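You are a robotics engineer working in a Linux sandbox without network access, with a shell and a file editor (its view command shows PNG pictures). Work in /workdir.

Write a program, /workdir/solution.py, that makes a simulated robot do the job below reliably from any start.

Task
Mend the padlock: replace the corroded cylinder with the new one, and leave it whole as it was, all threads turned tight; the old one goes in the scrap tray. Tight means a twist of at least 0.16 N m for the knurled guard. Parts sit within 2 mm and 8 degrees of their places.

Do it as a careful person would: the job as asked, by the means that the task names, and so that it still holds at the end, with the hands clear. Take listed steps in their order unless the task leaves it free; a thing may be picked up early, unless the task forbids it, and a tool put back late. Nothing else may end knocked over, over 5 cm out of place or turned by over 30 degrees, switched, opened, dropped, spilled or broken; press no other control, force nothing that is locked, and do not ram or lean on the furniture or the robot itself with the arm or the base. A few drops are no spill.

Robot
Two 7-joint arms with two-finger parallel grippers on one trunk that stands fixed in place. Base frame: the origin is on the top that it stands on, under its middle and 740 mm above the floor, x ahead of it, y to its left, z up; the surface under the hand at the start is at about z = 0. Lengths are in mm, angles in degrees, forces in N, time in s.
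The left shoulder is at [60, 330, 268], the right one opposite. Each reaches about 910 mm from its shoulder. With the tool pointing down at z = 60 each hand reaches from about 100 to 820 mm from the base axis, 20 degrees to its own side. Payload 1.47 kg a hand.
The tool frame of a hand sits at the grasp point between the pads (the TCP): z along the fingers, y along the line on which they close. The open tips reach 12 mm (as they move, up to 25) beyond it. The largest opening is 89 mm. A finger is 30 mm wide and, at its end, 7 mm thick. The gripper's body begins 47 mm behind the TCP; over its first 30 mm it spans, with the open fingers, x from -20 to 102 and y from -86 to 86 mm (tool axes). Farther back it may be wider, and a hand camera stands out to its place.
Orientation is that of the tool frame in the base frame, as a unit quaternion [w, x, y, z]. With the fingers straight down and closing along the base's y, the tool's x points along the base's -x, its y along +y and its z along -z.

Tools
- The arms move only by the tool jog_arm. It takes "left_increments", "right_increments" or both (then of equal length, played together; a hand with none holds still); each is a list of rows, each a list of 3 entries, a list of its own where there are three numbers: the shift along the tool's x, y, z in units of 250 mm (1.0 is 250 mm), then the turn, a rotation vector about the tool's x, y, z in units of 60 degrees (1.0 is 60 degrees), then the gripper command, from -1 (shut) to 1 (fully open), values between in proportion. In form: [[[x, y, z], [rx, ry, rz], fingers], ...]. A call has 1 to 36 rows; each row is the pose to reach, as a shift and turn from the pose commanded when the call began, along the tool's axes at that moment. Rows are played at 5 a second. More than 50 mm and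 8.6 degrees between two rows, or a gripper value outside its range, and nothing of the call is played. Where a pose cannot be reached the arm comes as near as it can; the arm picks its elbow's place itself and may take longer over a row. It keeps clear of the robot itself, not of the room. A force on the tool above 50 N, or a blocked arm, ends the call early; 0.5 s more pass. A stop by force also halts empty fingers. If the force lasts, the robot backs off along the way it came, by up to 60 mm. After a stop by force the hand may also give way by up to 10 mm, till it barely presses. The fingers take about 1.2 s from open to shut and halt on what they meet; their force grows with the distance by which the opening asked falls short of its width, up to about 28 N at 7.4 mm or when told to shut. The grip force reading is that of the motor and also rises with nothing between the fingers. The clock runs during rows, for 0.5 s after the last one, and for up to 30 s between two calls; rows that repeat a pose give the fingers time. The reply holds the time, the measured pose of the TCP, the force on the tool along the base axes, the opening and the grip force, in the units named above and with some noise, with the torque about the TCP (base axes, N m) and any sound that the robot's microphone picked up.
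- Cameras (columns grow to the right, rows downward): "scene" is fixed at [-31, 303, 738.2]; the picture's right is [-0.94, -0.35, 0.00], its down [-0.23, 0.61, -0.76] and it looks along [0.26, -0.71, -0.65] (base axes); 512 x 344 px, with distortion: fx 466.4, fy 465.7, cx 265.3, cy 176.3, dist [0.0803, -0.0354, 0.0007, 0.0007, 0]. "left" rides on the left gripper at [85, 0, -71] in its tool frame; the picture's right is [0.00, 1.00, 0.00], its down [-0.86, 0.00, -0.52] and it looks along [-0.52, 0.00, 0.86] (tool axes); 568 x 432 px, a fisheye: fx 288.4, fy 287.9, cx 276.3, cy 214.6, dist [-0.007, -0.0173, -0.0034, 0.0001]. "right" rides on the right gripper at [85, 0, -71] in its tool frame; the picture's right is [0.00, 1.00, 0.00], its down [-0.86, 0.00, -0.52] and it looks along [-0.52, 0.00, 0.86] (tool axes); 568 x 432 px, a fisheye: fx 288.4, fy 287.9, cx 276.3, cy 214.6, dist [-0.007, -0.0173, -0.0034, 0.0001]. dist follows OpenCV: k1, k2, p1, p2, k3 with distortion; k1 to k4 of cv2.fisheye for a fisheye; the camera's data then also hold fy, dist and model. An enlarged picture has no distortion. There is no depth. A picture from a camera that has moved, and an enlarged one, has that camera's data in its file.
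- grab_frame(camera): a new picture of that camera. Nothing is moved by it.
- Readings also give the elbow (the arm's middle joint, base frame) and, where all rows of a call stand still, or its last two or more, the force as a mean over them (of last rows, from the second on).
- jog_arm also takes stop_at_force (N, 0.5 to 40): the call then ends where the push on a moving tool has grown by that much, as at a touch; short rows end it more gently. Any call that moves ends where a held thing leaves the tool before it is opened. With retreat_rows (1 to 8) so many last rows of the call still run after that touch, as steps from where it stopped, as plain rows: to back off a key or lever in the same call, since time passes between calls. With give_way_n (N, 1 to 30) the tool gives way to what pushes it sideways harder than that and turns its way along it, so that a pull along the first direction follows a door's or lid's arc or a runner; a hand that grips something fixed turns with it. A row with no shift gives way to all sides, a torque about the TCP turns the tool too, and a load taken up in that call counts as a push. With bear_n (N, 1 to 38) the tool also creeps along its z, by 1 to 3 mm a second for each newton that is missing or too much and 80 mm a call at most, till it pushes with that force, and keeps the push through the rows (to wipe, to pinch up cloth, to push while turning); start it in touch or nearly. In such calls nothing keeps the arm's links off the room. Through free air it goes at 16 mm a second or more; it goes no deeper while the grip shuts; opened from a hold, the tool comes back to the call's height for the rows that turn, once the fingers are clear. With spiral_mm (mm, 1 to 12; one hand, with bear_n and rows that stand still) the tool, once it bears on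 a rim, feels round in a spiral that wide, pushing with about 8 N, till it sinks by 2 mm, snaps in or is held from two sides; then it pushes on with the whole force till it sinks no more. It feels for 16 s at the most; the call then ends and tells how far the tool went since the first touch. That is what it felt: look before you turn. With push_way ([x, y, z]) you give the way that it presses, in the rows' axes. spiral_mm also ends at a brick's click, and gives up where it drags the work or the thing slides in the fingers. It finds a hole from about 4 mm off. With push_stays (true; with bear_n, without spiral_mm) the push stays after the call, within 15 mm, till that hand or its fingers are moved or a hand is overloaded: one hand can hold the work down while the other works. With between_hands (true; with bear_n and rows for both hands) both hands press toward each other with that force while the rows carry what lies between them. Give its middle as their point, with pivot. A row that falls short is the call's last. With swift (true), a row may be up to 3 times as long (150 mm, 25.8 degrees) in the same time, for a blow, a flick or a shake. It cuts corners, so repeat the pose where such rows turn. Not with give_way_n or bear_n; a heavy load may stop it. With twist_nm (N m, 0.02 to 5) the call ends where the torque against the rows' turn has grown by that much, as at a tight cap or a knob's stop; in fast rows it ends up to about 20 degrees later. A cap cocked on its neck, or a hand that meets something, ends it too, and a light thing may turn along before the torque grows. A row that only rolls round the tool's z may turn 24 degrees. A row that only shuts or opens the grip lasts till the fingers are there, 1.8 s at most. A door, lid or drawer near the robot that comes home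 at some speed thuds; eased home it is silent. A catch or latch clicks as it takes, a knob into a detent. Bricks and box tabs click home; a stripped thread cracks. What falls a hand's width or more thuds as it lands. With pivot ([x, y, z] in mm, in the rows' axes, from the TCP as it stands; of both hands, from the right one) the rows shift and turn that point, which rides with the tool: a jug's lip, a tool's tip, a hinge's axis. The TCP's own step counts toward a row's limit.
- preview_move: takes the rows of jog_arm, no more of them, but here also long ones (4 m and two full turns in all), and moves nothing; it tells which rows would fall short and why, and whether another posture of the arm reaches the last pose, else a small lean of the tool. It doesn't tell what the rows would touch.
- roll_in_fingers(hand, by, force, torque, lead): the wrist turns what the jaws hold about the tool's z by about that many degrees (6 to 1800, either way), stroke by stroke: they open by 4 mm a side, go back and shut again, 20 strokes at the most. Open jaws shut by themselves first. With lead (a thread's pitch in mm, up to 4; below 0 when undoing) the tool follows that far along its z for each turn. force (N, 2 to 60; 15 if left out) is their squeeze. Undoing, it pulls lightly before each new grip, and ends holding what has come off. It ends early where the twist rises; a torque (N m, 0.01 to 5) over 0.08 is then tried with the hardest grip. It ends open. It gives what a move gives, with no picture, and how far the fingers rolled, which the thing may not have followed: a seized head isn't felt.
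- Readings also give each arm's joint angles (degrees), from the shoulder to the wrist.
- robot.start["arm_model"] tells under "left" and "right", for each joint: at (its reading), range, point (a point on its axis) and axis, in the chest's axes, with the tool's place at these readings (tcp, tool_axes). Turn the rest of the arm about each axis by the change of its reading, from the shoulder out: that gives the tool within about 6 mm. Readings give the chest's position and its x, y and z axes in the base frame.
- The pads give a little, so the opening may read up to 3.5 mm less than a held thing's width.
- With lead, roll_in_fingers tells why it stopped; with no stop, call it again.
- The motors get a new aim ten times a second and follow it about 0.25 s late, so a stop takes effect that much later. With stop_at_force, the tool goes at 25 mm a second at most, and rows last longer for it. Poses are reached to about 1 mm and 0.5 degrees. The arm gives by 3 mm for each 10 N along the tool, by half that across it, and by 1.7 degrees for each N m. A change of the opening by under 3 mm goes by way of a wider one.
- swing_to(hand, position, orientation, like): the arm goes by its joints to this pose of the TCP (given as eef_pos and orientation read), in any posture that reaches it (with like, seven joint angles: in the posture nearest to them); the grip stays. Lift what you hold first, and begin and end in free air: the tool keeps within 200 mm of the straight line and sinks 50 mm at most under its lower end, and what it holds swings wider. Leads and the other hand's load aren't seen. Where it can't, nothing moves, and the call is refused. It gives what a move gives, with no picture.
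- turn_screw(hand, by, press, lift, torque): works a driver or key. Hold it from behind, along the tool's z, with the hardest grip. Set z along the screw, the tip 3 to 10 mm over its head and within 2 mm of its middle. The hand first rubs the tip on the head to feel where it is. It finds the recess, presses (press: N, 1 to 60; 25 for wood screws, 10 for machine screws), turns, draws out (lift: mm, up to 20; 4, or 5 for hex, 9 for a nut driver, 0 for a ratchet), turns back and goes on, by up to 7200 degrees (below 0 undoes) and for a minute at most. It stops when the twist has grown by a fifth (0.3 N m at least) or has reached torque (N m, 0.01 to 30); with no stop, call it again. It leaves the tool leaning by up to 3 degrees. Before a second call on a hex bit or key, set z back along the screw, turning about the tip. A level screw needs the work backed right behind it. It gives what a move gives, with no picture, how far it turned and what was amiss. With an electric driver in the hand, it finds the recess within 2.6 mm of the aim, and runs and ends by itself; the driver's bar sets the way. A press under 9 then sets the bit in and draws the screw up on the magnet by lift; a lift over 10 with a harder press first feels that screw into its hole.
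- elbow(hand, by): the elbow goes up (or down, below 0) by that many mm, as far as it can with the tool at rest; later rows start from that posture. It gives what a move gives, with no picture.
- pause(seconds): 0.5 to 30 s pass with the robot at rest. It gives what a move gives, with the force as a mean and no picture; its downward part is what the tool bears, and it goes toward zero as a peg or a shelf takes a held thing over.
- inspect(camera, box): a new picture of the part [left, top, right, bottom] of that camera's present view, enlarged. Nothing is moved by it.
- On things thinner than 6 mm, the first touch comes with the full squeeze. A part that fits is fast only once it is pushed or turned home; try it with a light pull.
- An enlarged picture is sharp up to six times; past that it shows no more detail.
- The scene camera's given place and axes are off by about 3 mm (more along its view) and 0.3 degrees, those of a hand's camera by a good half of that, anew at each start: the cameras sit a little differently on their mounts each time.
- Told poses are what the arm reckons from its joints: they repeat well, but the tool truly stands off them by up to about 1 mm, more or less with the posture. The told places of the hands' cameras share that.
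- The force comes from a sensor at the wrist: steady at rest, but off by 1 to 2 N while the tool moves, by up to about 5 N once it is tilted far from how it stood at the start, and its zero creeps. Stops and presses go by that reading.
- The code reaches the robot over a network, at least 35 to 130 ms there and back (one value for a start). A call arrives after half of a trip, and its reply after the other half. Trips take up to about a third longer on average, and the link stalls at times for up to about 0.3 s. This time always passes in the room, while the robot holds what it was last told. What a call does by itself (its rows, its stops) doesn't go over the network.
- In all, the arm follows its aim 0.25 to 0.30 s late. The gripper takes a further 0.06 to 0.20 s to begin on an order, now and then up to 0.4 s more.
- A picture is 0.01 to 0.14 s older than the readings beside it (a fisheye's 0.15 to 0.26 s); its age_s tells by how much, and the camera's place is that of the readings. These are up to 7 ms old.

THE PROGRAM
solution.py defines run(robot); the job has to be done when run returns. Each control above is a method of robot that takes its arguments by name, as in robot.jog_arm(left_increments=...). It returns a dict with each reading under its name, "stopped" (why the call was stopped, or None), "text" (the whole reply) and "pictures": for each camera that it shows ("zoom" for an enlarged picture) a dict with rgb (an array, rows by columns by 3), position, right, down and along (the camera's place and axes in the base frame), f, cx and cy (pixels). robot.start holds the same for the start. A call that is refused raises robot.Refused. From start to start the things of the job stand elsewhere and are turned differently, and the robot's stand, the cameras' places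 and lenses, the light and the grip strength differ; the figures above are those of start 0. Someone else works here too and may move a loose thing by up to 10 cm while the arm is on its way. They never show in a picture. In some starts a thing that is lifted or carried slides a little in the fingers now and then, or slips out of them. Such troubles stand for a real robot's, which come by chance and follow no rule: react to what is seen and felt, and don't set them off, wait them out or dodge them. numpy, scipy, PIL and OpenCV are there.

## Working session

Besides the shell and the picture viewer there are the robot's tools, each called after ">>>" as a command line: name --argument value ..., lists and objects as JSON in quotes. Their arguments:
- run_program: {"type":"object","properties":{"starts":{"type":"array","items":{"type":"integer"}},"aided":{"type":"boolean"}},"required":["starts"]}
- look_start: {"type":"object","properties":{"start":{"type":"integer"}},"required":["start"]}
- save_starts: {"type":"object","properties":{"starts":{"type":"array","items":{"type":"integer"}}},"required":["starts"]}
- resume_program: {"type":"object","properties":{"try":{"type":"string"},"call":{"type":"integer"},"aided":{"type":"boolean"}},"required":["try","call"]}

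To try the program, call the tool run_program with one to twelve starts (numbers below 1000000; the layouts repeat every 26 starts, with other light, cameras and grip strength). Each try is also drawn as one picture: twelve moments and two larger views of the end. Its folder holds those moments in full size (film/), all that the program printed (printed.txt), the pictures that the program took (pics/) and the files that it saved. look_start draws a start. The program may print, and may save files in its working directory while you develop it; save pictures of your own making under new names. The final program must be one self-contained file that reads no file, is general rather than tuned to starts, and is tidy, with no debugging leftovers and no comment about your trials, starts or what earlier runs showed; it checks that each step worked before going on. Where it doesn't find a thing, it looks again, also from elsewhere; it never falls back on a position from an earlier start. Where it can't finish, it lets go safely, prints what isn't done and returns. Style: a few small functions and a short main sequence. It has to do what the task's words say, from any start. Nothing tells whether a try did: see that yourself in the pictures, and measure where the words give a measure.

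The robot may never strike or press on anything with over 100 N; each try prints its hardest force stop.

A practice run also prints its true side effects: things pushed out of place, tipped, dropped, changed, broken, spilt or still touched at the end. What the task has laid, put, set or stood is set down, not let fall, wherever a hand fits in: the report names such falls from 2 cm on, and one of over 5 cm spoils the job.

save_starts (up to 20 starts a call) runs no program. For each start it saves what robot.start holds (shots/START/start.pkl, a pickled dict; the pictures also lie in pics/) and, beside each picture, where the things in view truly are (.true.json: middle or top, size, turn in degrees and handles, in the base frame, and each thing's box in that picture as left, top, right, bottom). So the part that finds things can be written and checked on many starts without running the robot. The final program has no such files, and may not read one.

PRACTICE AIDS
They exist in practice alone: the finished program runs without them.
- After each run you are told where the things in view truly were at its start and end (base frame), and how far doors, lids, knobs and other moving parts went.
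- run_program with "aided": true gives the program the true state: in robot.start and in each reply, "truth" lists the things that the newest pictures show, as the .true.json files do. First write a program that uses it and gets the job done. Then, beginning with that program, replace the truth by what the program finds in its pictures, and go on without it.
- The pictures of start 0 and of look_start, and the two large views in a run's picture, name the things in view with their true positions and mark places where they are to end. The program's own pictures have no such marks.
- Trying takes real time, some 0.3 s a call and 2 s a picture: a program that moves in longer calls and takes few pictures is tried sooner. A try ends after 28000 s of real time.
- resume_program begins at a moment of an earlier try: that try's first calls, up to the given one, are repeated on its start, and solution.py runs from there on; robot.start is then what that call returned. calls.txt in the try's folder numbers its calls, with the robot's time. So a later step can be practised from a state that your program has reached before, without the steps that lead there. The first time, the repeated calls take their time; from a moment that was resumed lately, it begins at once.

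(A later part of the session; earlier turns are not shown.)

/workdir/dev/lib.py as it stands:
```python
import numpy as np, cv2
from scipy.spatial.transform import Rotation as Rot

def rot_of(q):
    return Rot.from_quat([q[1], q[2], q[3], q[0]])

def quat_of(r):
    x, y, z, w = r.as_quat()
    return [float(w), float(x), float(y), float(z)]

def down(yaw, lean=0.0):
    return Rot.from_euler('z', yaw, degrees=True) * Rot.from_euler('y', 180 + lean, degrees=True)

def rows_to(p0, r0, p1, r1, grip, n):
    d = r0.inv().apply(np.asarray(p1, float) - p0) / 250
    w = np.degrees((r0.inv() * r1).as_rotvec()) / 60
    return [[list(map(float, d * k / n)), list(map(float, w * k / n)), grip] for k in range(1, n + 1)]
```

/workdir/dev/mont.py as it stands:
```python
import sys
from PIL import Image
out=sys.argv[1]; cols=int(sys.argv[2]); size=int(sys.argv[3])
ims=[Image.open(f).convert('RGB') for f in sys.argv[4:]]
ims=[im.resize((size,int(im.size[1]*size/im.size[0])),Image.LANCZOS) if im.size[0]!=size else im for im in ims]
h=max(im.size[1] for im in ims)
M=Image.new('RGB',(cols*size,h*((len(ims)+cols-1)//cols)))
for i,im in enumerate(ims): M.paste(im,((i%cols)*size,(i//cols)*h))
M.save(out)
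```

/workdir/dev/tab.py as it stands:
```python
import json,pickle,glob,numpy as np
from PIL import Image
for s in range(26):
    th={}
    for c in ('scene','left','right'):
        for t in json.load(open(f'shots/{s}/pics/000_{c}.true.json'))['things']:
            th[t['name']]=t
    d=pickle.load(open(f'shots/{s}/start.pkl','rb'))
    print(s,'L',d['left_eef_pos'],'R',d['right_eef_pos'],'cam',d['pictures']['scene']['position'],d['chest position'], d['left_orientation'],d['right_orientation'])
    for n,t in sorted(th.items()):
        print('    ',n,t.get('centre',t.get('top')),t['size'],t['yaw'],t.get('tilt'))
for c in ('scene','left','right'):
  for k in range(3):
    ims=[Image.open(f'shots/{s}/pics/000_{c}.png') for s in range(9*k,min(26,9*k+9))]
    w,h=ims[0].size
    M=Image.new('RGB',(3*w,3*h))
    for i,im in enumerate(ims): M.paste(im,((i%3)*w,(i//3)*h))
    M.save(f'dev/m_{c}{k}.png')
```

View /workdir/dev/a.png

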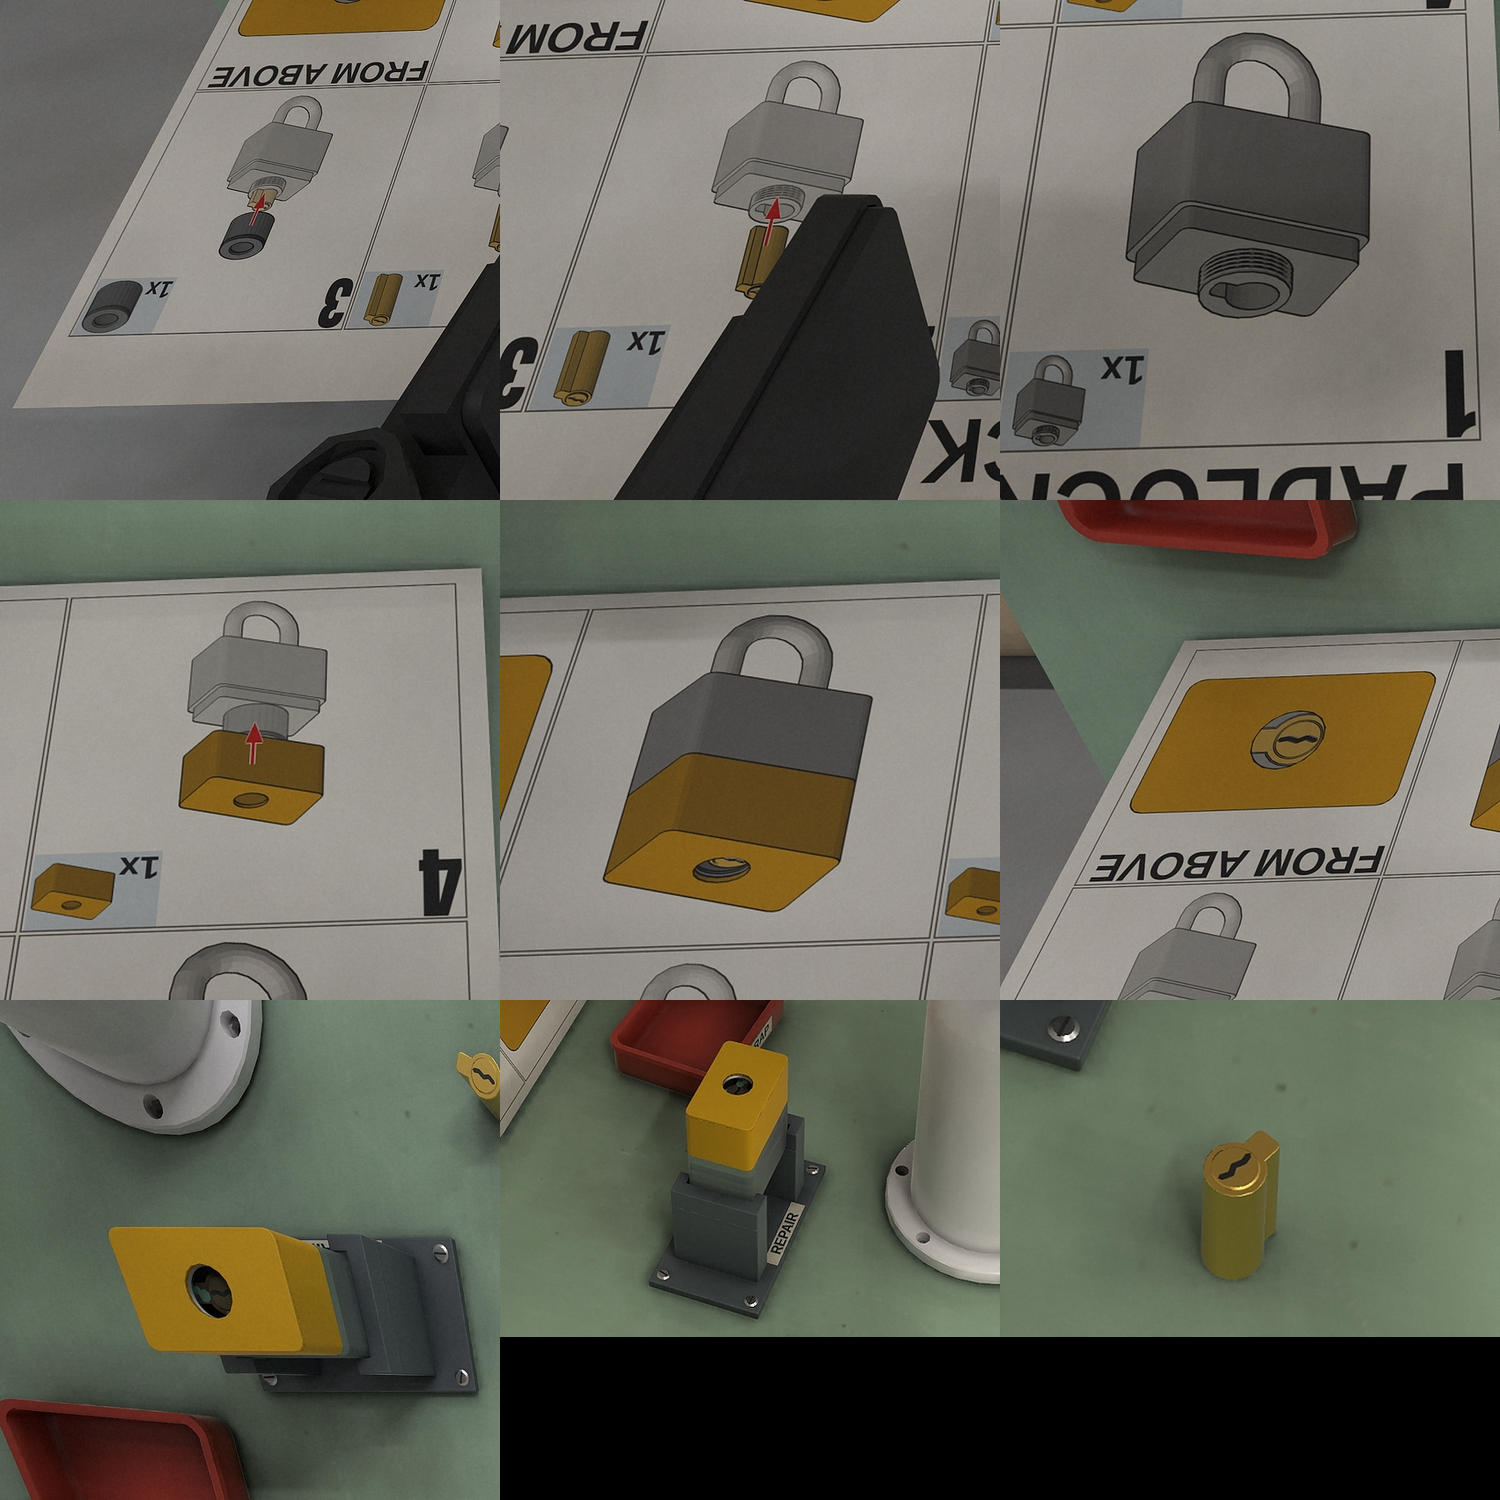

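```bash
cd /workdir
cat dev/lib.py > solution.py; cat >> solution.py <<'E'

def run(robot):
    s = robot.start
    r = robot.swing_to(hand='right', position=[260,-360,330], orientation=quat_of(down(180)))
    print(r['text'])
    p0 = np.array(r['right_eef_pos']); r0 = rot_of(r['right_orientation'])
    for y in (-260,-310,-360,-410):
      line=''
      for yaw in range(45,330,15):
        rows = rows_to(p0, r0, [198,y,250], down(yaw), -0.3, 1) + rows_to(p0, r0, [198,y,128], down(yaw), -0.3, 1)
        try:
            r = robot.preview_move(right_increments=rows)
            t = r['text']
            line += f" {yaw}:" + ('ok' if 'every row' in t else 'alt' if 'another posture' in t else 'NO')
        except robot.Refused as e:
            print(y, yaw, 'refused', e)
      print(y,line)
    r = robot.grab_frame(camera='scene')
    r = robot.grab_frame(camera='right')
    r = robot.grab_frame(camera='left')
    print(r['text'], r.keys())
E
```

```text
(no output)
```

>>> run_program --starts '[6]'

```text
start 6: the program ran to its end; ended at 6 s after 80 calls; force stops 0; side effects: none; picture: runs/005_start6/film.png
truly, at the start (base frame, mm): new cylinder middle [189.0, -211.0, 17.0], turned 160.0 degrees; knurled guard middle [198.0, -360.0, 112.0], turned -90.0 degrees; weather cover middle [198.0, -360.0, 109.0], turned -90.0 degrees; corroded cylinder middle [198.0, -360.0, 103.0], turned -90.0 degrees; scrap top [101.0, -519.0, 4.0], turned -112.0 degrees; leaflet middle [446.0, -261.0, 133.0], turned -84.0 degrees; leaflet middle [447.0, 200.0, 133.0], turned -90.0 degrees; knurled nut middle [253.0, 5.0, 5.0], turned -90.0 degrees; steel collar middle [248.0, 85.0, 4.0], turned -90.0 degrees; number dial middle [158.0, 20.0, 4.0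], turned 10.0 degrees; number dial middle [158.0, 95.0, 4.0], turned 175.0 degrees; number dial middle [83.0, 10.0, 4.0], turned 80.0 degrees; padlock body middle [198.0, -360.0, 58.0], turned -90.0 degrees
truly, at the end (base frame, mm): new cylinder middle [189.0, -211.0, 17.0], turned 160.0 degrees; knurled guard middle [198.0, -360.0, 112.0], turned -90.0 degrees; weather cover middle [198.0, -360.0, 109.0], turned -90.0 degrees; corroded cylinder middle [198.0, -360.0, 103.0], turned -90.0 degrees; scrap top [101.0, -519.0, 4.0], turned -112.0 degrees; padlock body middle [198.0, -360.0, 58.0], turned -90.0 degrees; leaflet middle [446.0, -261.0, 133.0], turned -84.0 degrees; leaflet middle [447.0, 200.0, 133.0], turned -90.0 degrees; knurled nut middle [253.0, 5.0, 5.0], turned -90.0 degrees; steel collar middle [248.0, 85.0, 4.0], turned -90.0 degrees; scrap tray middle [101.0, -519.0, 15.0], turned -112.0 degrees; number dial middle [158.0, 20.0, 4.0], turned 10.0 degrees; number dial middle [158.0, 95.0, 4.0], turned 175.0 degrees; number dial middle [83.0, 10.0, 4.0], turned 80.0 degrees
time_s: 2.6
left_eef_pos: [389.0, -41.4, 315.1]
left_orientation: [0.0, 0.0, 1.0, -0.001]
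left_ft_force: [0.2, 0.2, 0.0]
left_ft_torque: [-0.04, 0.03, 0.01]
left_grip_width: 88.7
left_grasp_force: 0.1
left_joint angles: [42.2, 3.3, 6.5, 98.8, -0.3, 77.9, -131.3]
left_elbow: [106.9, 279.0, 558.1]
right_eef_pos: [259.6, -359.7, 329.4]
right_orientation: [0.001, 1.0, 0.001, 0.002]
right_ft_force: [-0.1, -0.1, 0.0]
right_ft_torque: [0.0, -0.01, 0.0]
right_grip_width: 88.7
right_grasp_force: 0.1
right_joint angles: [2.7, -56.1, -6.0, 141.9, -5.0, 93.8, -1.0]
right_elbow: [-153.9, -345.9, 475.0]
chest position: [0.0, 0.1, 268.2]
chest axes: [[1.0, 0.0, 0.0], [0.0, 1.0, 0.0], [0.0, 0.0, 1.0]]
-260  45:NO 60:ok 75:ok 90:ok 105:ok 120:alt 135:ok 150:ok 165:ok 180:ok 195:ok 210:ok 225:ok 240:ok 255:ok 270:ok 285:ok 300:alt 315:ok
-310  45:alt 60:ok 75:alt 90:NO 105:NO 120:NO 135:ok 150:ok 165:ok 180:ok 195:ok 210:ok 225:ok 240:ok 255:NO 270:NO 285:NO 300:alt 315:ok
-360  45:ok 60:NO 75:NO 90:NO 105:ok 120:ok 135:ok 150:ok 165:ok 180:ok 195:ok 210:ok 225:ok 240:NO 255:NO 270:NO 285:alt 300:ok 315:NO
-410  45:ok 60:ok 75:ok 90:ok 105:ok 120:ok 135:ok 150:ok 165:ok 180:ok 195:ok 210:ok 225:ok 240:ok 255:ok 270:ok 285:ok 300:ok 315:NO
taken dict_keys(['stopped', 'text', 'taken', 'pictures'])
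```

```bash
cd /workdir; ls runs/005_start6/pics;  python3 dev/mont.py dev/a.png 3 568 runs/005_start6/pics/00[1-9]*.png
```

```text
000_left.json
000_left.png
000_right.json
000_right.png
000_scene.json
000_scene.png
079_scene.json
079_scene.png
080_right.json
080_right.png
081_left.json
081_left.pngTraceback (most recent call last):
  File "/workdir/dev/mont.py", line 4, in <module>
    ims=[Image.open(f).convert('RGB') for f in sys.argv[4:]]
         ~~~~~~~~~~^^^
    fp = builtins.open(filename, "rb")
FileNotFoundError: [Errno 2] No such file or directory: 'runs/005_start6/pics/00[1-9]*.png'
```

View /workdir/dev/a.png

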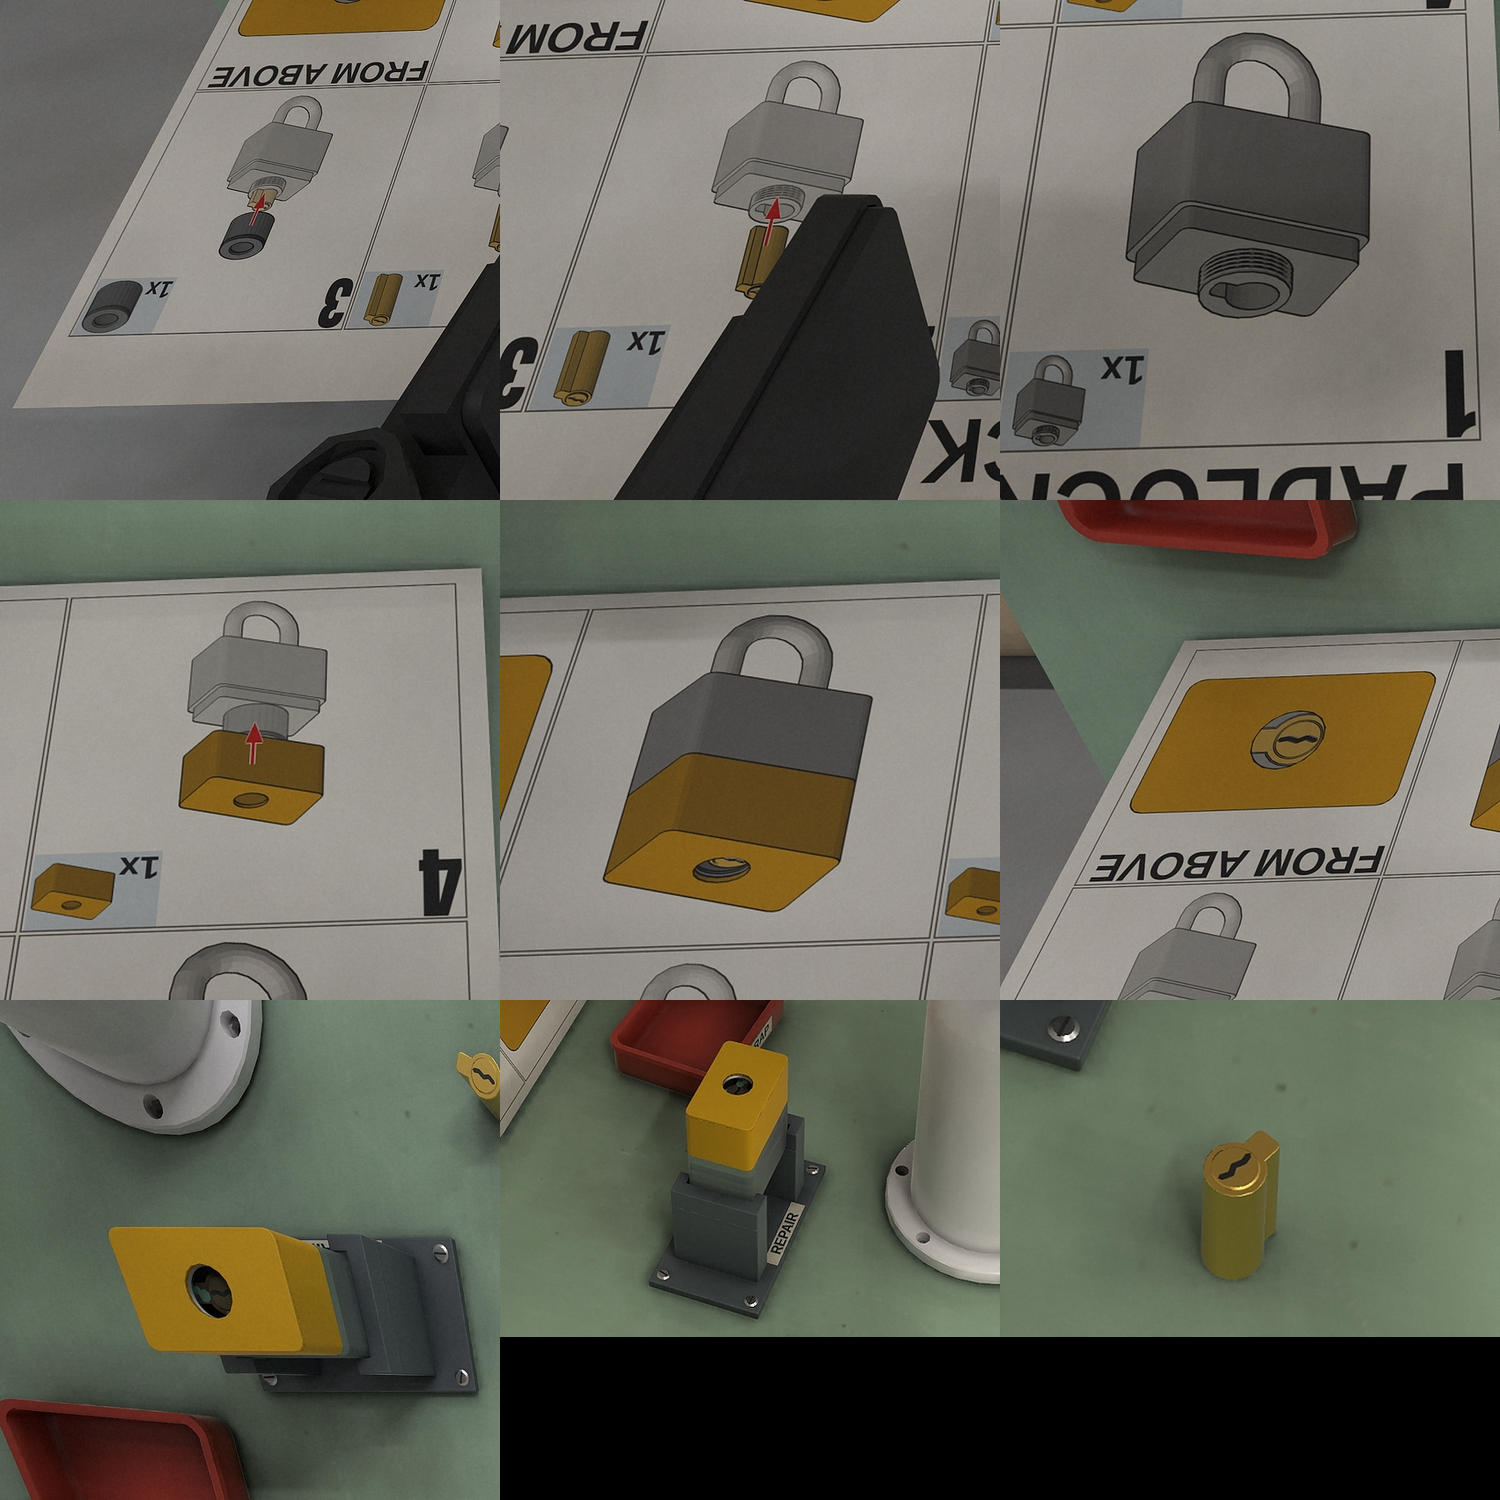

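```bash
cd /workdir; python3 dev/mont.py dev/a.png 3 568 runs/005_start6/pics/0[78]*.png
```

```text
(no output)
```

View /workdir/dev/a.png

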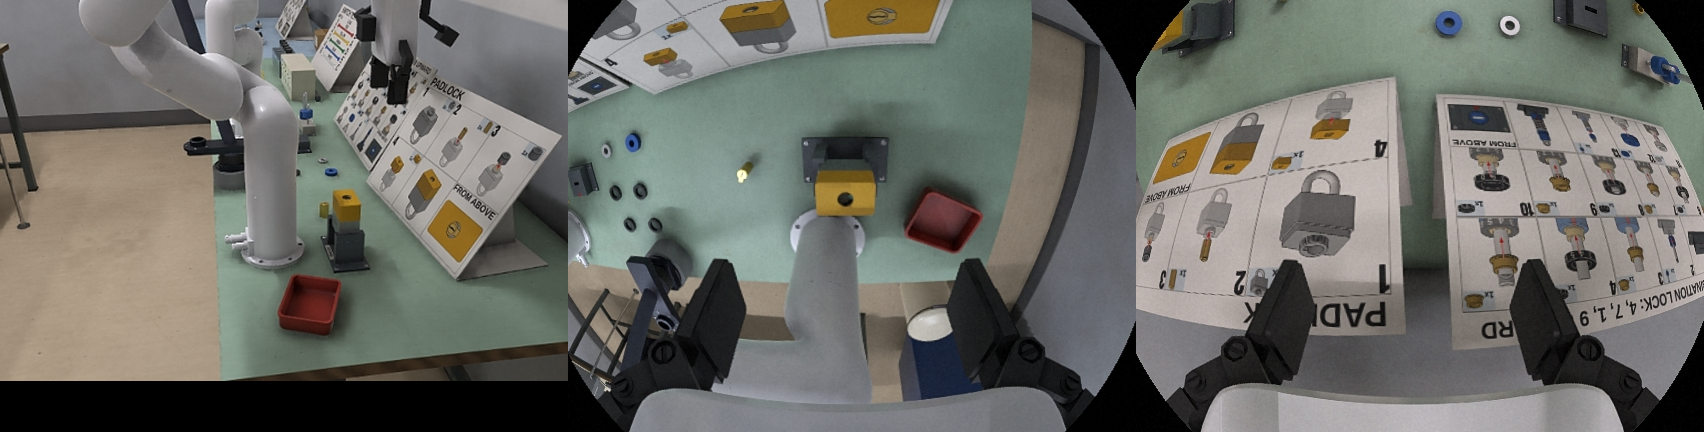

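```bash
cd /workdir; cat >> dev/lib.py <<'E'

def tip(w):
    return 12 + np.sqrt(55**2 - (w / 2 - 8.93)**2) - 42.04

class Arm:
    def __init__(s, robot, side):
        s.robot, s.side = robot, side
        s.take(robot.start)
        s.grip = s.width / 89 * 2 - 1 if s.read['grasp_force'] < 5 else -1
    def take(s, r):
        n = len(s.side) + 1
        s.reply = r
        s.read = {k[n:]: v for k, v in r.items() if k.startswith(s.side + '_')}
        s.p = np.array(s.read['eef_pos']); s.r = rot_of(s.read['orientation'])
        s.f = np.array(s.read['ft_force']); s.t = np.array(s.read['ft_torque']); s.width = s.read['grip_width']
        return r
    def log(s, tag):
        e = (s.r * down(0).inv()).as_euler('xyz', degrees=True).round(2)
        extra = {k: v for k, v in s.reply.items() if not k.startswith(('left_', 'right_', 'chest')) and k not in ('text', 'pictures', 'time_s', 'truth') and v is not None}
        print(f"{s.reply['time_s']:.1f} {tag}: p {s.p} e {e} F {s.f} T {s.t} w {s.width} g {s.read['grasp_force']}", extra or '')
    def jog(s, rows, **kw):
        return s.take(s.robot.jog_arm(**{s.side + '_increments': rows}, **kw))
    def go(s, p=None, r=None, step=30, turn=8, hold=0, **kw):
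        p = s.p if p is None else np.asarray(p, float); r = s.r if r is None else r
        n = int(max(1, np.ceil(np.linalg.norm(p - s.p) / step), np.ceil(np.degrees((s.r.inv() * r).magnitude()) / turn)))
        rows = rows_to(s.p, s.r, p, r, s.grip, n)
        return s.jog(rows + rows[-1:] * hold, **kw)
    def by(s, d, **kw):
        return s.go(s.p + d, **kw)
    def fingers(s, w, n=1):
        s.grip = float(np.clip(w / 89 * 2 - 1, -1, 1))
        return s.jog([[[0, 0, 0], [0, 0, 0], s.grip]] * n)
    def swing(s, p, r, **kw):
        return s.take(s.robot.swing_to(hand=s.side, position=list(map(float, p)), orientation=quat_of(r), **kw))
    def px(s, P, cam):
        v = np.asarray(P) - cam['position']
        x, y, z = v @ cam['right'], v @ cam['down'], v @ cam['along']
        rr = np.hypot(x, y); th = np.arctan2(rr, z); k = cam['dist']
        d = th * (1 + k[0]*th**2 + k[1]*th**4 + k[2]*th**6 + k[3]*th**8) / max(rr, 1e-9)
        return cam['cx'] + cam['f'] * x * d, cam['cy'] + cam['fy'] * y * d
    def zoom(s, P, half=50):
        cam = dict(s.robot.start['pictures'][s.side])
        cam.update(position=s.p + s.r.apply([85, 0, -71]), right=s.r.apply([0, 1, 0]), down=s.r.apply([-.8558, 0, -.5173]), along=s.r.apply([-.5173, 0, .8558]))
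        u, v = s.px(P, cam)
        return s.robot.inspect(camera=s.side, box=[int(max(0,u - half)), int(max(0,v - half)), int(min(568,u + half)), int(min(432,v + half))])['pictures']['zoom']
E
cat dev/lib.py > solution.py; cat >> solution.py <<'E'

def run(robot):
    a = Arm(robot, 'right'); D = down(180)
    L = np.array([198., -360, 0])
    a.swing([260,-360,330], D); a.log('swing')
    a.go(L + [0,0,170], D); a.log('above'); print(a.reply['pictures'].keys(), a.reply['text'])
    a.go(L + [0,0,170], D); a.log('above')
    a.go(L + [0,0,170], D); a.log('above')
    a.zoom(L + [0,0,126], 100)
    a.go(L + [0,0,124], D, step=15); a.log('at cover')
    a.go(L + [0,0,124], D, step=15); a.log('at cover')
    a.fingers(0); a.log('shut')
    for k in range(12):
        a.by([0,0,1.5]); a.log('pull')
    a.by([0,0,30]); a.log('up')
    a.zoom(a.p - [0,0,15], 110)
    a.go([230,-480,180], D); a.log('over')
    a.go([230,-480,40], D); a.log('low')
    a.go([230,-480,25], D, step=2, stop_at_force=4); a.log('down')
    a.fingers(89); a.log('open')
    a.by([0,0,140]); a.log('up')
    a.go(L + [0,0,170], D); a.log('above')
    a.zoom(L + [0,0,115], 70)
    a.fingers(50)
    a.go(L + [0,0,130], D, step=15); a.log('at guard')
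    a.go(L + [0,0,130], D, step=15); a.log('at guard')
    a.zoom(L + [0,0,115], 100)
    a.take(robot.roll_in_fingers(hand='right', by=-360, force=30, lead=-1.5)); a.log('roll'); print(a.reply['text'])
    a.zoom(L + [0,0,115], 100)
E
```

```text
(no output)
```

>>> run_program --starts '[6]'

```text
start 6: the program ran to its end; ended at 82 s after 35 calls; force stops 0; side effects: none; picture: runs/006_start6/film.png
truly, at the start (base frame, mm): new cylinder middle [189.0, -211.0, 17.0], turned 160.0 degrees; knurled guard middle [198.0, -360.0, 112.0], turned -90.0 degrees; weather cover middle [198.0, -360.0, 109.0], turned -90.0 degrees; corroded cylinder middle [198.0, -360.0, 103.0], turned -90.0 degrees; scrap top [101.0, -519.0, 4.0], turned -112.0 degrees; leaflet middle [446.0, -261.0, 133.0], turned -84.0 degrees; leaflet middle [447.0, 200.0, 133.0], turned -90.0 degrees; knurled nut middle [253.0, 5.0, 5.0], turned -90.0 degrees; steel collar middle [248.0, 85.0, 4.0], turned -90.0 degrees; number dial middle [158.0, 20.0, 4.0], turned 10.0 degrees; number dial middle [158.0, 95.0, 4.0], turned 175.0 degrees; number dial middle [83.0, 10.0, 4.0], turned 80.0 degrees; padlock body middle [198.0, -360.0, 58.0], turned -90.0 degrees
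truly, at the end (base frame, mm): new cylinder middle [189.0, -211.0, 17.0], turned 160.0 degrees; knurled guard middle [198.0, -360.0, 113.0], turned -101.0 degrees; weather cover middle [230.0, -480.0, 17.0], turned -90.0 degrees; corroded cylinder middle [198.0, -360.0, 103.0], turned -89.0 degrees; scrap top [101.0, -519.0, 4.0], turned -112.0 degrees; padlock body middle [198.0, -360.0, 58.0], turned -89.0 degrees; scrap tray middle [101.0, -519.0, 15.0], turned -112.0 degrees; leaflet middle [446.0, -261.0, 133.0], turned -84.0 degrees; leaflet middle [447.0, 200.0, 133.0], turned -90.0 degrees; knurled nut middle [253.0, 5.0, 5.0], turned -90.0 degrees; steel collar middle [248.0, 85.0, 4.0], turned -90.0 degrees; number dial middle [158.0, 20.0, 4.0], turned 10.0 degrees; number dial middle [83.0, 10.0, 4.0], turned 80.0 degrees; number dial middle [158.0, 95.0, 4.0], turned 175.0 degrees
.1 down: p [ 229.4 -480.2   31.7] e [-0.0000e+00  1.1000e-01  1.7977e+02] F [-0.1 -0.5  0.7] T [-0.01  0.04  0.01] w 63.9 g 27.0 {'stopped': "stopped in row 7 (right hand): the force on the tool changed by as much as was asked; the commanded pose now lies on the row's line, as far along as the tool got", "right joints allow a turn about the tool's z of": [160.0, -180.0], 'stopped in row 7 (right hand)': "the force on the tool changed by as much as was asked; the commanded pose now lies on the row's line, as far along as the tool got"}
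27.5 open: p [ 229.5 -480.2   31.6] e [-0.0000e+00  1.1000e-01  1.7977e+02] F [-0.3 -0.3  0. ] T [ 0.05 -0.04  0.  ] w 88.7 g 0.0 {"right joints allow a turn about the tool's z of": [160.0, -180.0]}
29.2 up: p [ 230.3 -479.7  172. ] e [-0.0000e+00  1.1000e-01  1.7977e+02] F [ 0.  -0.2 -0.8] T [ 0.02 -0.02  0.  ] w 88.7 g 0.1 {"right joints allow a turn about the tool's z of": [280.0, -200.0]}
30.8 above: p [ 197.8 -360.   169.7] e [ 1.1000e-01 -2.3000e-01 -1.7977e+02] F [-0.1 -0.1 -0.3] T [ 0.02 -0.01  0.01] w 88.7 g 0.2 {"right joints allow a turn about the tool's z of": [70.0, -50.0]}
33.5 at guard: p [ 197.9 -360.1  130.3] e [-1.1000e-01  1.1000e-01  1.7966e+02] F [-0.1  0.1  0. ] T [-0.02 -0.01  0.01] w 49.9 g 0.0 {"right joints allow a turn about the tool's z of": [90.0, -130.0]}
34.3 at guard: p [ 197.8 -359.9  129.4] e [   0.      0.23 -179.77] F [-0.1 -0.2 -0.2] T [ 0.03 -0.01  0.01] w 49.9 g 0.0 {"right joints allow a turn about the tool's z of": [90.0, -130.0]}
81.6 roll: p [ 198.1 -360.   130.9] e [3.400e-01 1.200e-01 1.792e+02] F [-0.2  0.   0. ] T [ 0.   -0.03  0.  ] w 50.8 g 0.0 {'fingers rolled': -360.0, 'strokes': 5}
time_s: 81.6
left_eef_pos: [389.1, -41.4, 315.0]
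left_orientation: [0.0, 0.0, 1.0, -0.001]
left_ft_force: [0.1, 0.2, 0.1]
left_mean force: [0.06, 0.13, -0.05]
left_ft_torque: [-0.03, 0.01, 0.0]
left_grip_width: 88.7
left_grasp_force: 0.0
left_joint angles: [42.2, 3.3, 6.5, 98.8, -0.3, 77.9, -131.3]
left_elbow: [107.1, 278.9, 558.0]
right_eef_pos: [198.1, -360.0, 130.9]
right_orientation: [0.003, 1.0, -0.007, 0.001]
right_ft_force: [-0.2, 0.0, 0.0]
right_mean force: [-0.19, -0.22, 0.09]
right_ft_torque: [0.0, -0.03, 0.0]
right_grip_width: 50.8
right_grasp_force: 0.0
right_joint angles: [10.3, -88.3, -25.7, 181.1, -26.0, 87.2, 11.6]
right_elbow: [-223.0, -404.8, 324.1]
chest position: [0.0, 0.1, 268.2]
chest axes: [[1.0, 0.0, 0.0], [0.0, 1.0, 0.0], [0.0, 0.0, 1.0]]
fingers rolled: -360.0
strokes: 5
```

```bash
cd /workdir; python3 dev/mont.py dev/a.png 3 500 runs/006*/pics/*zoom.png
```

```text
(no output)
```

View /workdir/dev/a.png

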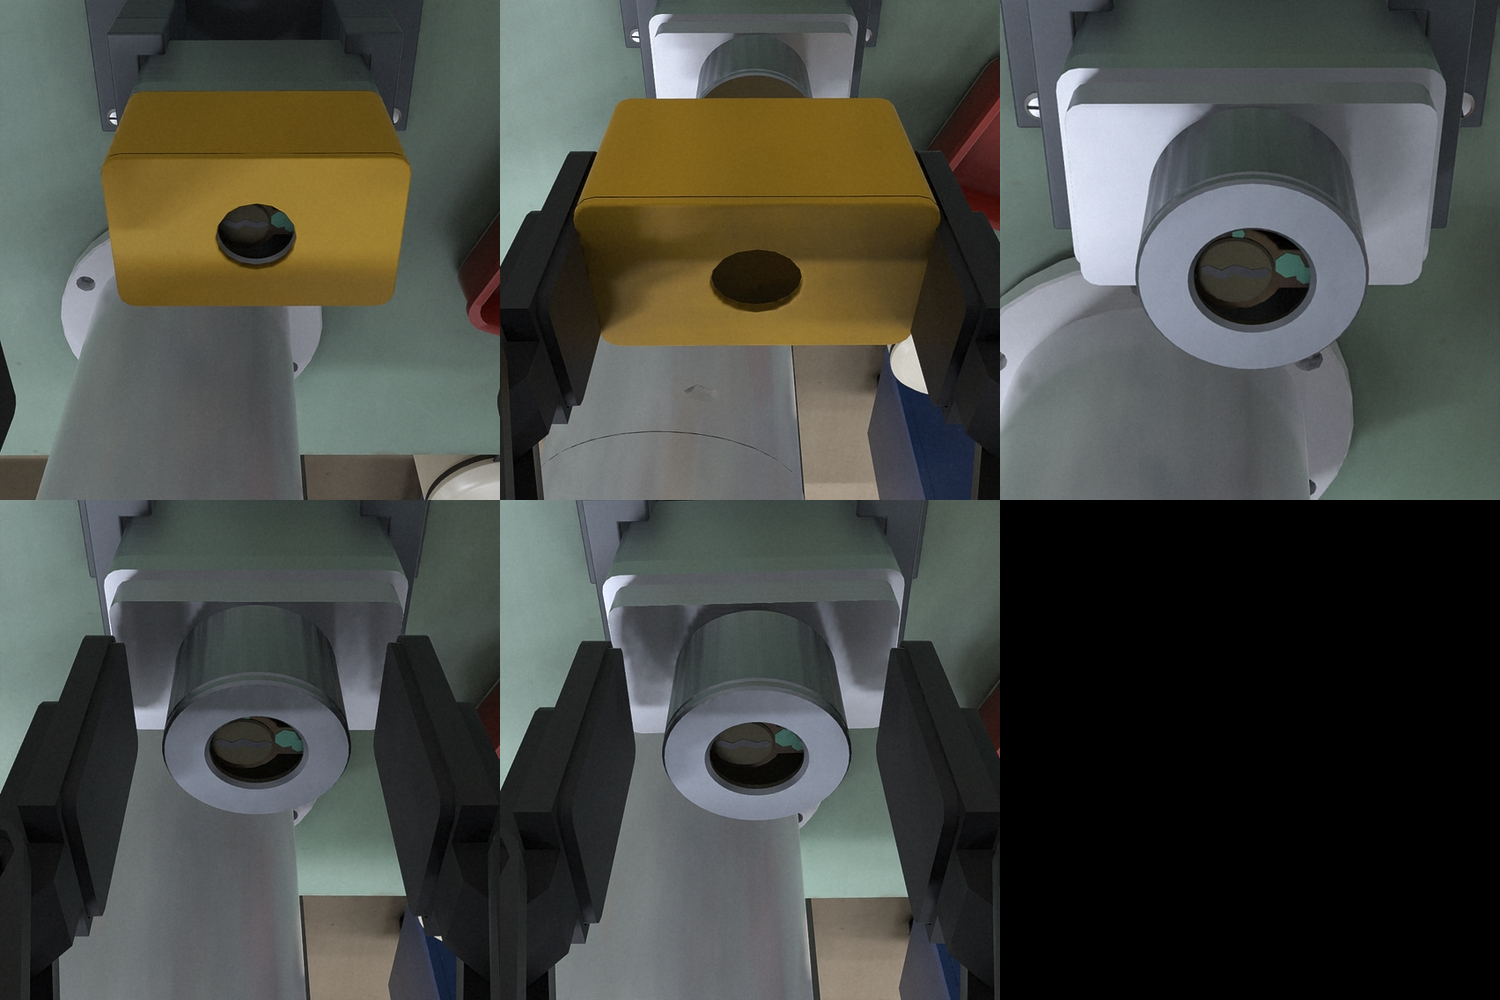

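```bash
cd /workdir; sed -e 's/{"right joints.*//' runs/006_start6/printed.txt | head -60 | cut -c1-200; sed -i 's/^import numpy as np, cv2/import numpy as np, cv2\nnp.set_printoptions(suppress=True, linewidth=200)/' dev/lib.py; sed -i "s/if not k.startswith(('left_', 'right_', 'chest'))/if not k.startswith(('left', 'right', 'chest', 'stopped in'))/" dev/lib.py
```

```text
2.6 swing: p [ 259.6 -359.7  329.4] e [ 1.1000e-01  2.3000e-01 -1.7989e+02] F [-0.1 -0.1  0. ] T [ 0.   -0.01  0.  ] w 88.7 g 0.1 
4.4 above: p [ 198.4 -359.9  170.4] e [-1.1000e-01 -2.3000e-01  1.7989e+02] F [-0.3 -0.4 -0.2] T [ 0.07 -0.02  0.  ] w 88.7 g 0.0 
dict_keys([]) time_s: 4.4
left_eef_pos: [389.0, -41.3, 315.0]
left_orientation: [0.0, 0.0, 1.0, -0.001]
left_ft_force: [0.1, 0.1, 0.1]
left_ft_torque: [-0.01, 0.01, 0.0]
left_grip_width: 88.7
left_grasp_force: 0.0
left_joint angles: [42.2, 3.2, 6.5, 98.8, -0.3, 77.9, -131.3]
left_elbow: [106.9, 279.0, 558.1]
right_eef_pos: [198.4, -359.9, 170.4]
right_orientation: [-0.001, 1.0, -0.001, -0.002]
right_ft_force: [-0.3, -0.4, -0.2]
right_ft_torque: [0.07, -0.02, 0.0]
right_grip_width: 88.7
right_grasp_force: 0.0
right_joint angles: [-2.1, -81.6, -8.7, 175.1, -8.6, 86.7, -2.8]
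right_elbow: [-222.1, -326.9, 362.1]
right joints allow a turn about the tool's z of: [70.0, -50.0]
chest position: [0.0, 0.1, 268.2]
chest axes: [[1.0, 0.0, 0.0], [0.0, 1.0, 0.0], [0.0, 0.0, 1.0]]
5.2 above: p [ 197.1 -359.8  170.7] e [-1.1000e-01 -2.3000e-01  1.7989e+02] F [0.  0.1 0.1] T [-0.01  0.    0.01] w 88.7 g 0.0 
6.0 above: p [ 197.9 -359.8  169.2] e [ -0.     0.34 179.89] F [-0.2 -0.1 -0.1] T [ 0.02 -0.02  0.01] w 88.7 g 0.2 
7.5 at cover: p [ 198.5 -360.6  124.8] e [  -0.46    0.   -179.77] F [-0.1  0.   0.3] T [ 0.   -0.01  0.01] w 88.7 g 0.1 
8.3 at cover: p [ 197.6 -360.3  123.2] e [   0.46   -0.23 -179.77] F [-0.1  0.   0. ] T [-0.01 -0.01  0.  ] w 88.7 g 0.0 
10.2 shut: p [ 197.7 -360.1  123.5] e [   0.46   -0.23 -179.77] F [-0.1  0.   0.4] T [ 0.02 -0.01  0.01] w 63.9 g 26.8 
11.0 pull: p [ 197.6 -360.   125.4] e [   0.46   -0.23 -179.77] F [-0.4  0.5 -0.4] T [0.   0.01 0.  ] w 63.9 g 26.9 
11.8 pull: p [ 197.9 -360.1  126.4] e [   0.46   -0.23 -179.77] F [-0.1  0.5 -0.4] T [-0.02  0.03  0.  ] w 63.9 g 26.9 
12.6 pull: p [ 197.9 -359.9  128.3] e [   0.46   -0.23 -179.77] F [-0.2  0.1 -0.5] T [-0.01  0.    0.  ] w 63.9 g 26.7 
13.4 pull: p [ 197.5 -360.   129.1] e [   0.46   -0.23 -179.77] F [-0.3  0.2 -0.3] T [-0.05 -0.01  0.  ] w 63.9 g 27.9 
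14.2 pull: p [ 197.7 -359.9  131.3] e [   0.46   -0.23 -179.77] F [ 0.1 -0.1 -0.2] T [0.02 0.02 0.  ] w 63.9 g 27.8 
15.0 pull: p [ 197.7 -359.8  132.3] e [   0.46   -0.23 -179.77] F [-0.1  0.2 -0.5] T [-0.03 -0.01  0.  ] w 63.9 g 26.9 
15.8 pull: p [ 197.7 -360.   134.4] e [   0.46   -0.23 -179.77] F [-0.3  0.1 -0.3] T [-0.02 -0.04  0.  ] w 63.9 g 26.9 
16.6 pull: p [ 197.4 -360.   135.2] e [   0.46   -0.23 -179.77] F [-0.2  0.  -0.5] T [ 0.   -0.02  0.01] w 63.9 g 27.2 
17.4 pull: p [ 197.6 -359.9  137.3] e [   0.46   -0.23 -179.77] F [-0.2  0.2 -0.3] T [-0.04 -0.02  0.01] w 63.9 g 27.1 
18.2 pull: p [ 197.6 -360.   138.1] e [   0.46   -0.23 -179.77] F [-0.3  0.  -0.3] T [ 0.   -0.04  0.  ] w 63.9 g 27.5 
19.0 pull: p [ 197.5 -359.7  140.1] e [   0.46   -0.23 -179.77] F [-0.5 -0.1 -0.5] T [ 0.02 -0.07  0.  ] w 63.9 g 27.0 
19.8 pull: p [ 197.4 -359.8  141.1] e [   0.46   -0.23 -179.77] F [ 0.  -0.1 -0.2] T [0.02 0.   0.  ] w 63.9 g 26.7 
20.6 up: p [ 197.7 -359.5  171.4] e [   0.46   -0.23 -179.77] F [-0.2  0.  -0.5] T [ 0.   -0.01  0.  ] w 63.9 g 26.9 
22.4 over: p [ 229.7 -480.7  180.9] e [  0.23   0.   179.66] F [ 0.   0.2 -0.5] T [-0.03  0.01  0.01] w 63.9 g 26.8 
24.2 low: p [ 230.3 -478.7   40. ] e [-1.1000e-01  2.3000e-01 -1.7966e+02] F [-0.3  0.  -0.4] T [-0.01 -0.03  0.01] w 63.9 g 27.7 
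26.1 down: p [ 229.4 -480.2   31.7] e [-0.0000e+00  1.1000e-01  1.7977e+02] F [-0.1 -0.5  0.7] T [-0.01  0.04  0.01] w 63.9 g 27.0 {'stopped': "stopped in row 7 (right hand): the force on the tool cha
27.5 open: p [ 229.5 -480.2   31.6] e [-0.0000e+00  1.1000e-01  1.7977e+02] F [-0.3 -0.3  0. ] T [ 0.05 -0.04  0.  ] w 88.7 g 0.0 
29.2 up: p [ 230.3 -479.7  172. ] e [-0.0000e+00  1.1000e-01  1.7977e+02] F [ 0.  -0.2 -0.8] T [ 0.02 -0.02  0.  ] w 88.7 g 0.1 
30.8 above: p [ 197.8 -360.   169.7] e [ 1.1000e-01 -2.3000e-01 -1.7977e+02] F [-0.1 -0.1 -0.3] T [ 0.02 -0.01  0.01] w 88.7 g 0.2 
33.5 at guard: p [ 197.9 -360.1  130.3] e [-1.1000e-01  1.1000e-01  1.7966e+02] F [-0.1  0.1  0. ] T [-0.02 -0.01  0.01] w 49.9 g 0.0 
34.3 at guard: p [ 197.8 -359.9  129.4] e [   0.      0.23 -179.77] F [-0.1 -0.2 -0.2] T [ 0.03 -0.01  0.01] w 49.9 g 0.0 
81.6 roll: p [ 198.1 -360.   130.9] e [3.400e-01 1.200e-01 1.792e+02] F [-0.2  0.   0. ] T [ 0.   -0.03  0.  ] w 50.8 g 0.0 {'fingers rolled': -360.0, 'strokes': 5}
time_s: 81.6
left_eef_pos: [389.1, -41.4, 315.0]
left_orientation: [0.0, 0.0, 1.0, -0.001]
left_ft_force: [0.1, 0.2, 0.1]
left_mean force: [0.06, 0.13, -0.05]
left_ft_torque: [-0.03, 0.01, 0.0]
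left_grip_width: 88.7
left_grasp_force: 0.0
left_joint angles: [42.2, 3.3, 6.5, 98.8, -0.3, 77.9, -131.3]
left_elbow: [107.1, 278.9, 558.0]
right_eef_pos: [198.1, -360.0, 130.9]
```

```bash
cd /workdir; tail -3 runs/006_start6/calls.txt; cat dev/lib.py > solution.py; cat >> solution.py <<'E'

def run(robot):
    a = Arm(robot, 'right'); D = down(180)
    L = np.array([198., -360, 0])
    for k in range(8):
        a.take(robot.roll_in_fingers(hand='right', by=-360, force=30, lead=-1.5)); a.log('roll'); 
        print([l for l in a.reply['text'].split('\n') if not l.startswith(('left','right','chest'))])
        print([(t['name'], t['centre'], t['yaw']) for t in robot.grab_frame(camera='right')['truth'] if t['name'] in ('knurled guard','padlock body')])
        if a.width < 36: break
    a.zoom(L + [0,0,115], 100)
    a.grip = -1
    a.by([0,0,3], step=2); a.log('up')
    a.by([0,0,25], step=5); a.log('up')
    a.zoom(a.p - [0,0,20], 100)
    a.go([290,-400,170], D); a.log('over')
    a.go([290,-400,45], D); a.log('low')
    a.go([290,-400,20], D, step=2, stop_at_force=3); a.log('down')
    a.fingers(60); a.log('open')
    a.by([0,0,140]); a.log('up')
    a.go(L + [0,0,170], D); a.log('above')
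    a.zoom(L + [0,0,115], 50)
    a.go(L + [-50,0,210], D); a.log('above')
    a.zoom(L + [0,0,115], 50)
E
```

```text
33 34.3 s inspect
34 81.6 s roll_in_fingers
35 81.7 s inspect
```

>>> resume_program --try "006_start6" --call 34 --aided true

```text
start 6: the program crashed; ended at 177 s after 6 calls; force stops 0; side effects: pl guard is still touched; picture: runs/007_start6/film.png
truly, at the start (base frame, mm): new cylinder middle [189.0, -211.0, 17.0], turned 160.0 degrees; knurled guard middle [198.0, -360.0, 112.0], turned -90.0 degrees; weather cover middle [198.0, -360.0, 109.0], turned -90.0 degrees; corroded cylinder middle [198.0, -360.0, 103.0], turned -90.0 degrees; scrap top [101.0, -519.0, 4.0], turned -112.0 degrees; leaflet middle [446.0, -261.0, 133.0], turned -84.0 degrees; leaflet middle [447.0, 200.0, 133.0], turned -90.0 degrees; knurled nut middle [253.0, 5.0, 5.0], turned -90.0 degrees; steel collar middle [248.0, 85.0, 4.0], turned -90.0 degrees; number dial middle [158.0, 20.0, 4.0], turned 10.0 degrees; number dial middle [158.0, 95.0, 4.0], turned 175.0 degrees; number dial middle [83.0, 10.0, 4.0], turned 80.0 degrees; padlock body middle [198.0, -360.0, 58.0], turned -90.0 degrees
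truly, at the end (base frame, mm): new cylinder middle [189.0, -211.0, 17.0], turned 160.0 degrees; knurled guard middle [198.0, -360.0, 121.0], turned 103.0 degrees; weather cover middle [230.0, -480.0, 17.0], turned -90.0 degrees; corroded cylinder middle [198.0, -360.0, 103.0], turned -90.0 degrees; scrap top [101.0, -519.0, 4.0], turned -112.0 degrees; padlock body middle [198.0, -360.0, 58.0], turned -90.0 degrees; scrap tray middle [101.0, -519.0, 15.0], turned -112.0 degrees; leaflet middle [446.0, -261.0, 133.0], turned -84.0 degrees; leaflet middle [447.0, 200.0, 133.0], turned -90.0 degrees; knurled nut middle [253.0, 5.0, 5.0], turned -90.0 degrees; steel collar middle [248.0, 85.0, 4.0], turned -90.0 degrees; number dial middle [158.0, 20.0, 4.0], turned 10.0 degrees; number dial middle [83.0, 10.0, 4.0], turned 80.0 degrees; number dial middle [158.0, 95.0, 4.0], turned 175.0 degrees
121.5 roll: p [ 197.8 -360.2  133.4] e [   0.57    0.05 -116.66] F [-0.3  0.1  0. ] T [-0.01 -0.04  0.  ] w 50.8 g 0.0 {'fingers rolled': -360.0, 'strokes': 4}
['time_s: 121.5', 'fingers rolled: -360.0', 'strokes: 4']
[('knurled guard', [198.0, -360.0, 115.0], -101.0), ('padlock body', [198.0, -360.0, 58.0], -90.0)]
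157.2 roll: p [ 197.9 -360.5  135.2] e [   0.02    0.26 -116.5 ] F [-0.6 -0.2  0.1] T [ 0.03 -0.08  0.  ] w 50.8 g 0.1 {'fingers rolled': -360.0, 'strokes': 3}
['time_s: 157.2', 'fingers rolled: -360.0', 'strokes: 3']
[('knurled guard', [198.0, -360.0, 116.0], -102.0), ('padlock body', [198.0, -360.0, 58.0], -90.0)]
177.3 roll: p [ 197.7 -359.9  140.4] e [ -0.24  -0.27 -59.75] F [-0.4  0.1 -0.5] T [ 0.   -0.06 -0.01] w 33.5 g 27.5 {'stopped': 'it has come off its thread and is still held', 'fingers rolled': -205.0, 'strokes': 2}
['time_s: 177.3', 'fingers rolled: -205.0', 'strokes: 2', 'stopped: it has come off its thread and is still held']
[('knurled guard', [198.0, -360.0, 121.0], 103.0), ('padlock body', [198.0, -360.0, 58.0], -90.0)]
Traceback (most recent call last):
  File "solution.py", line 73, in run
    a.zoom(L + [0,0,115], 100)
    ~~~~~~^^^^^^^^^^^^^^^^^^^^
  File "solution.py", line 60, in zoom
    cam = dict(s.robot.start['pictures'][s.side])
               ~~~~~~~~~~~~~~~~~~~~~~~~~^^^^^^^^
KeyError: 'right'
```

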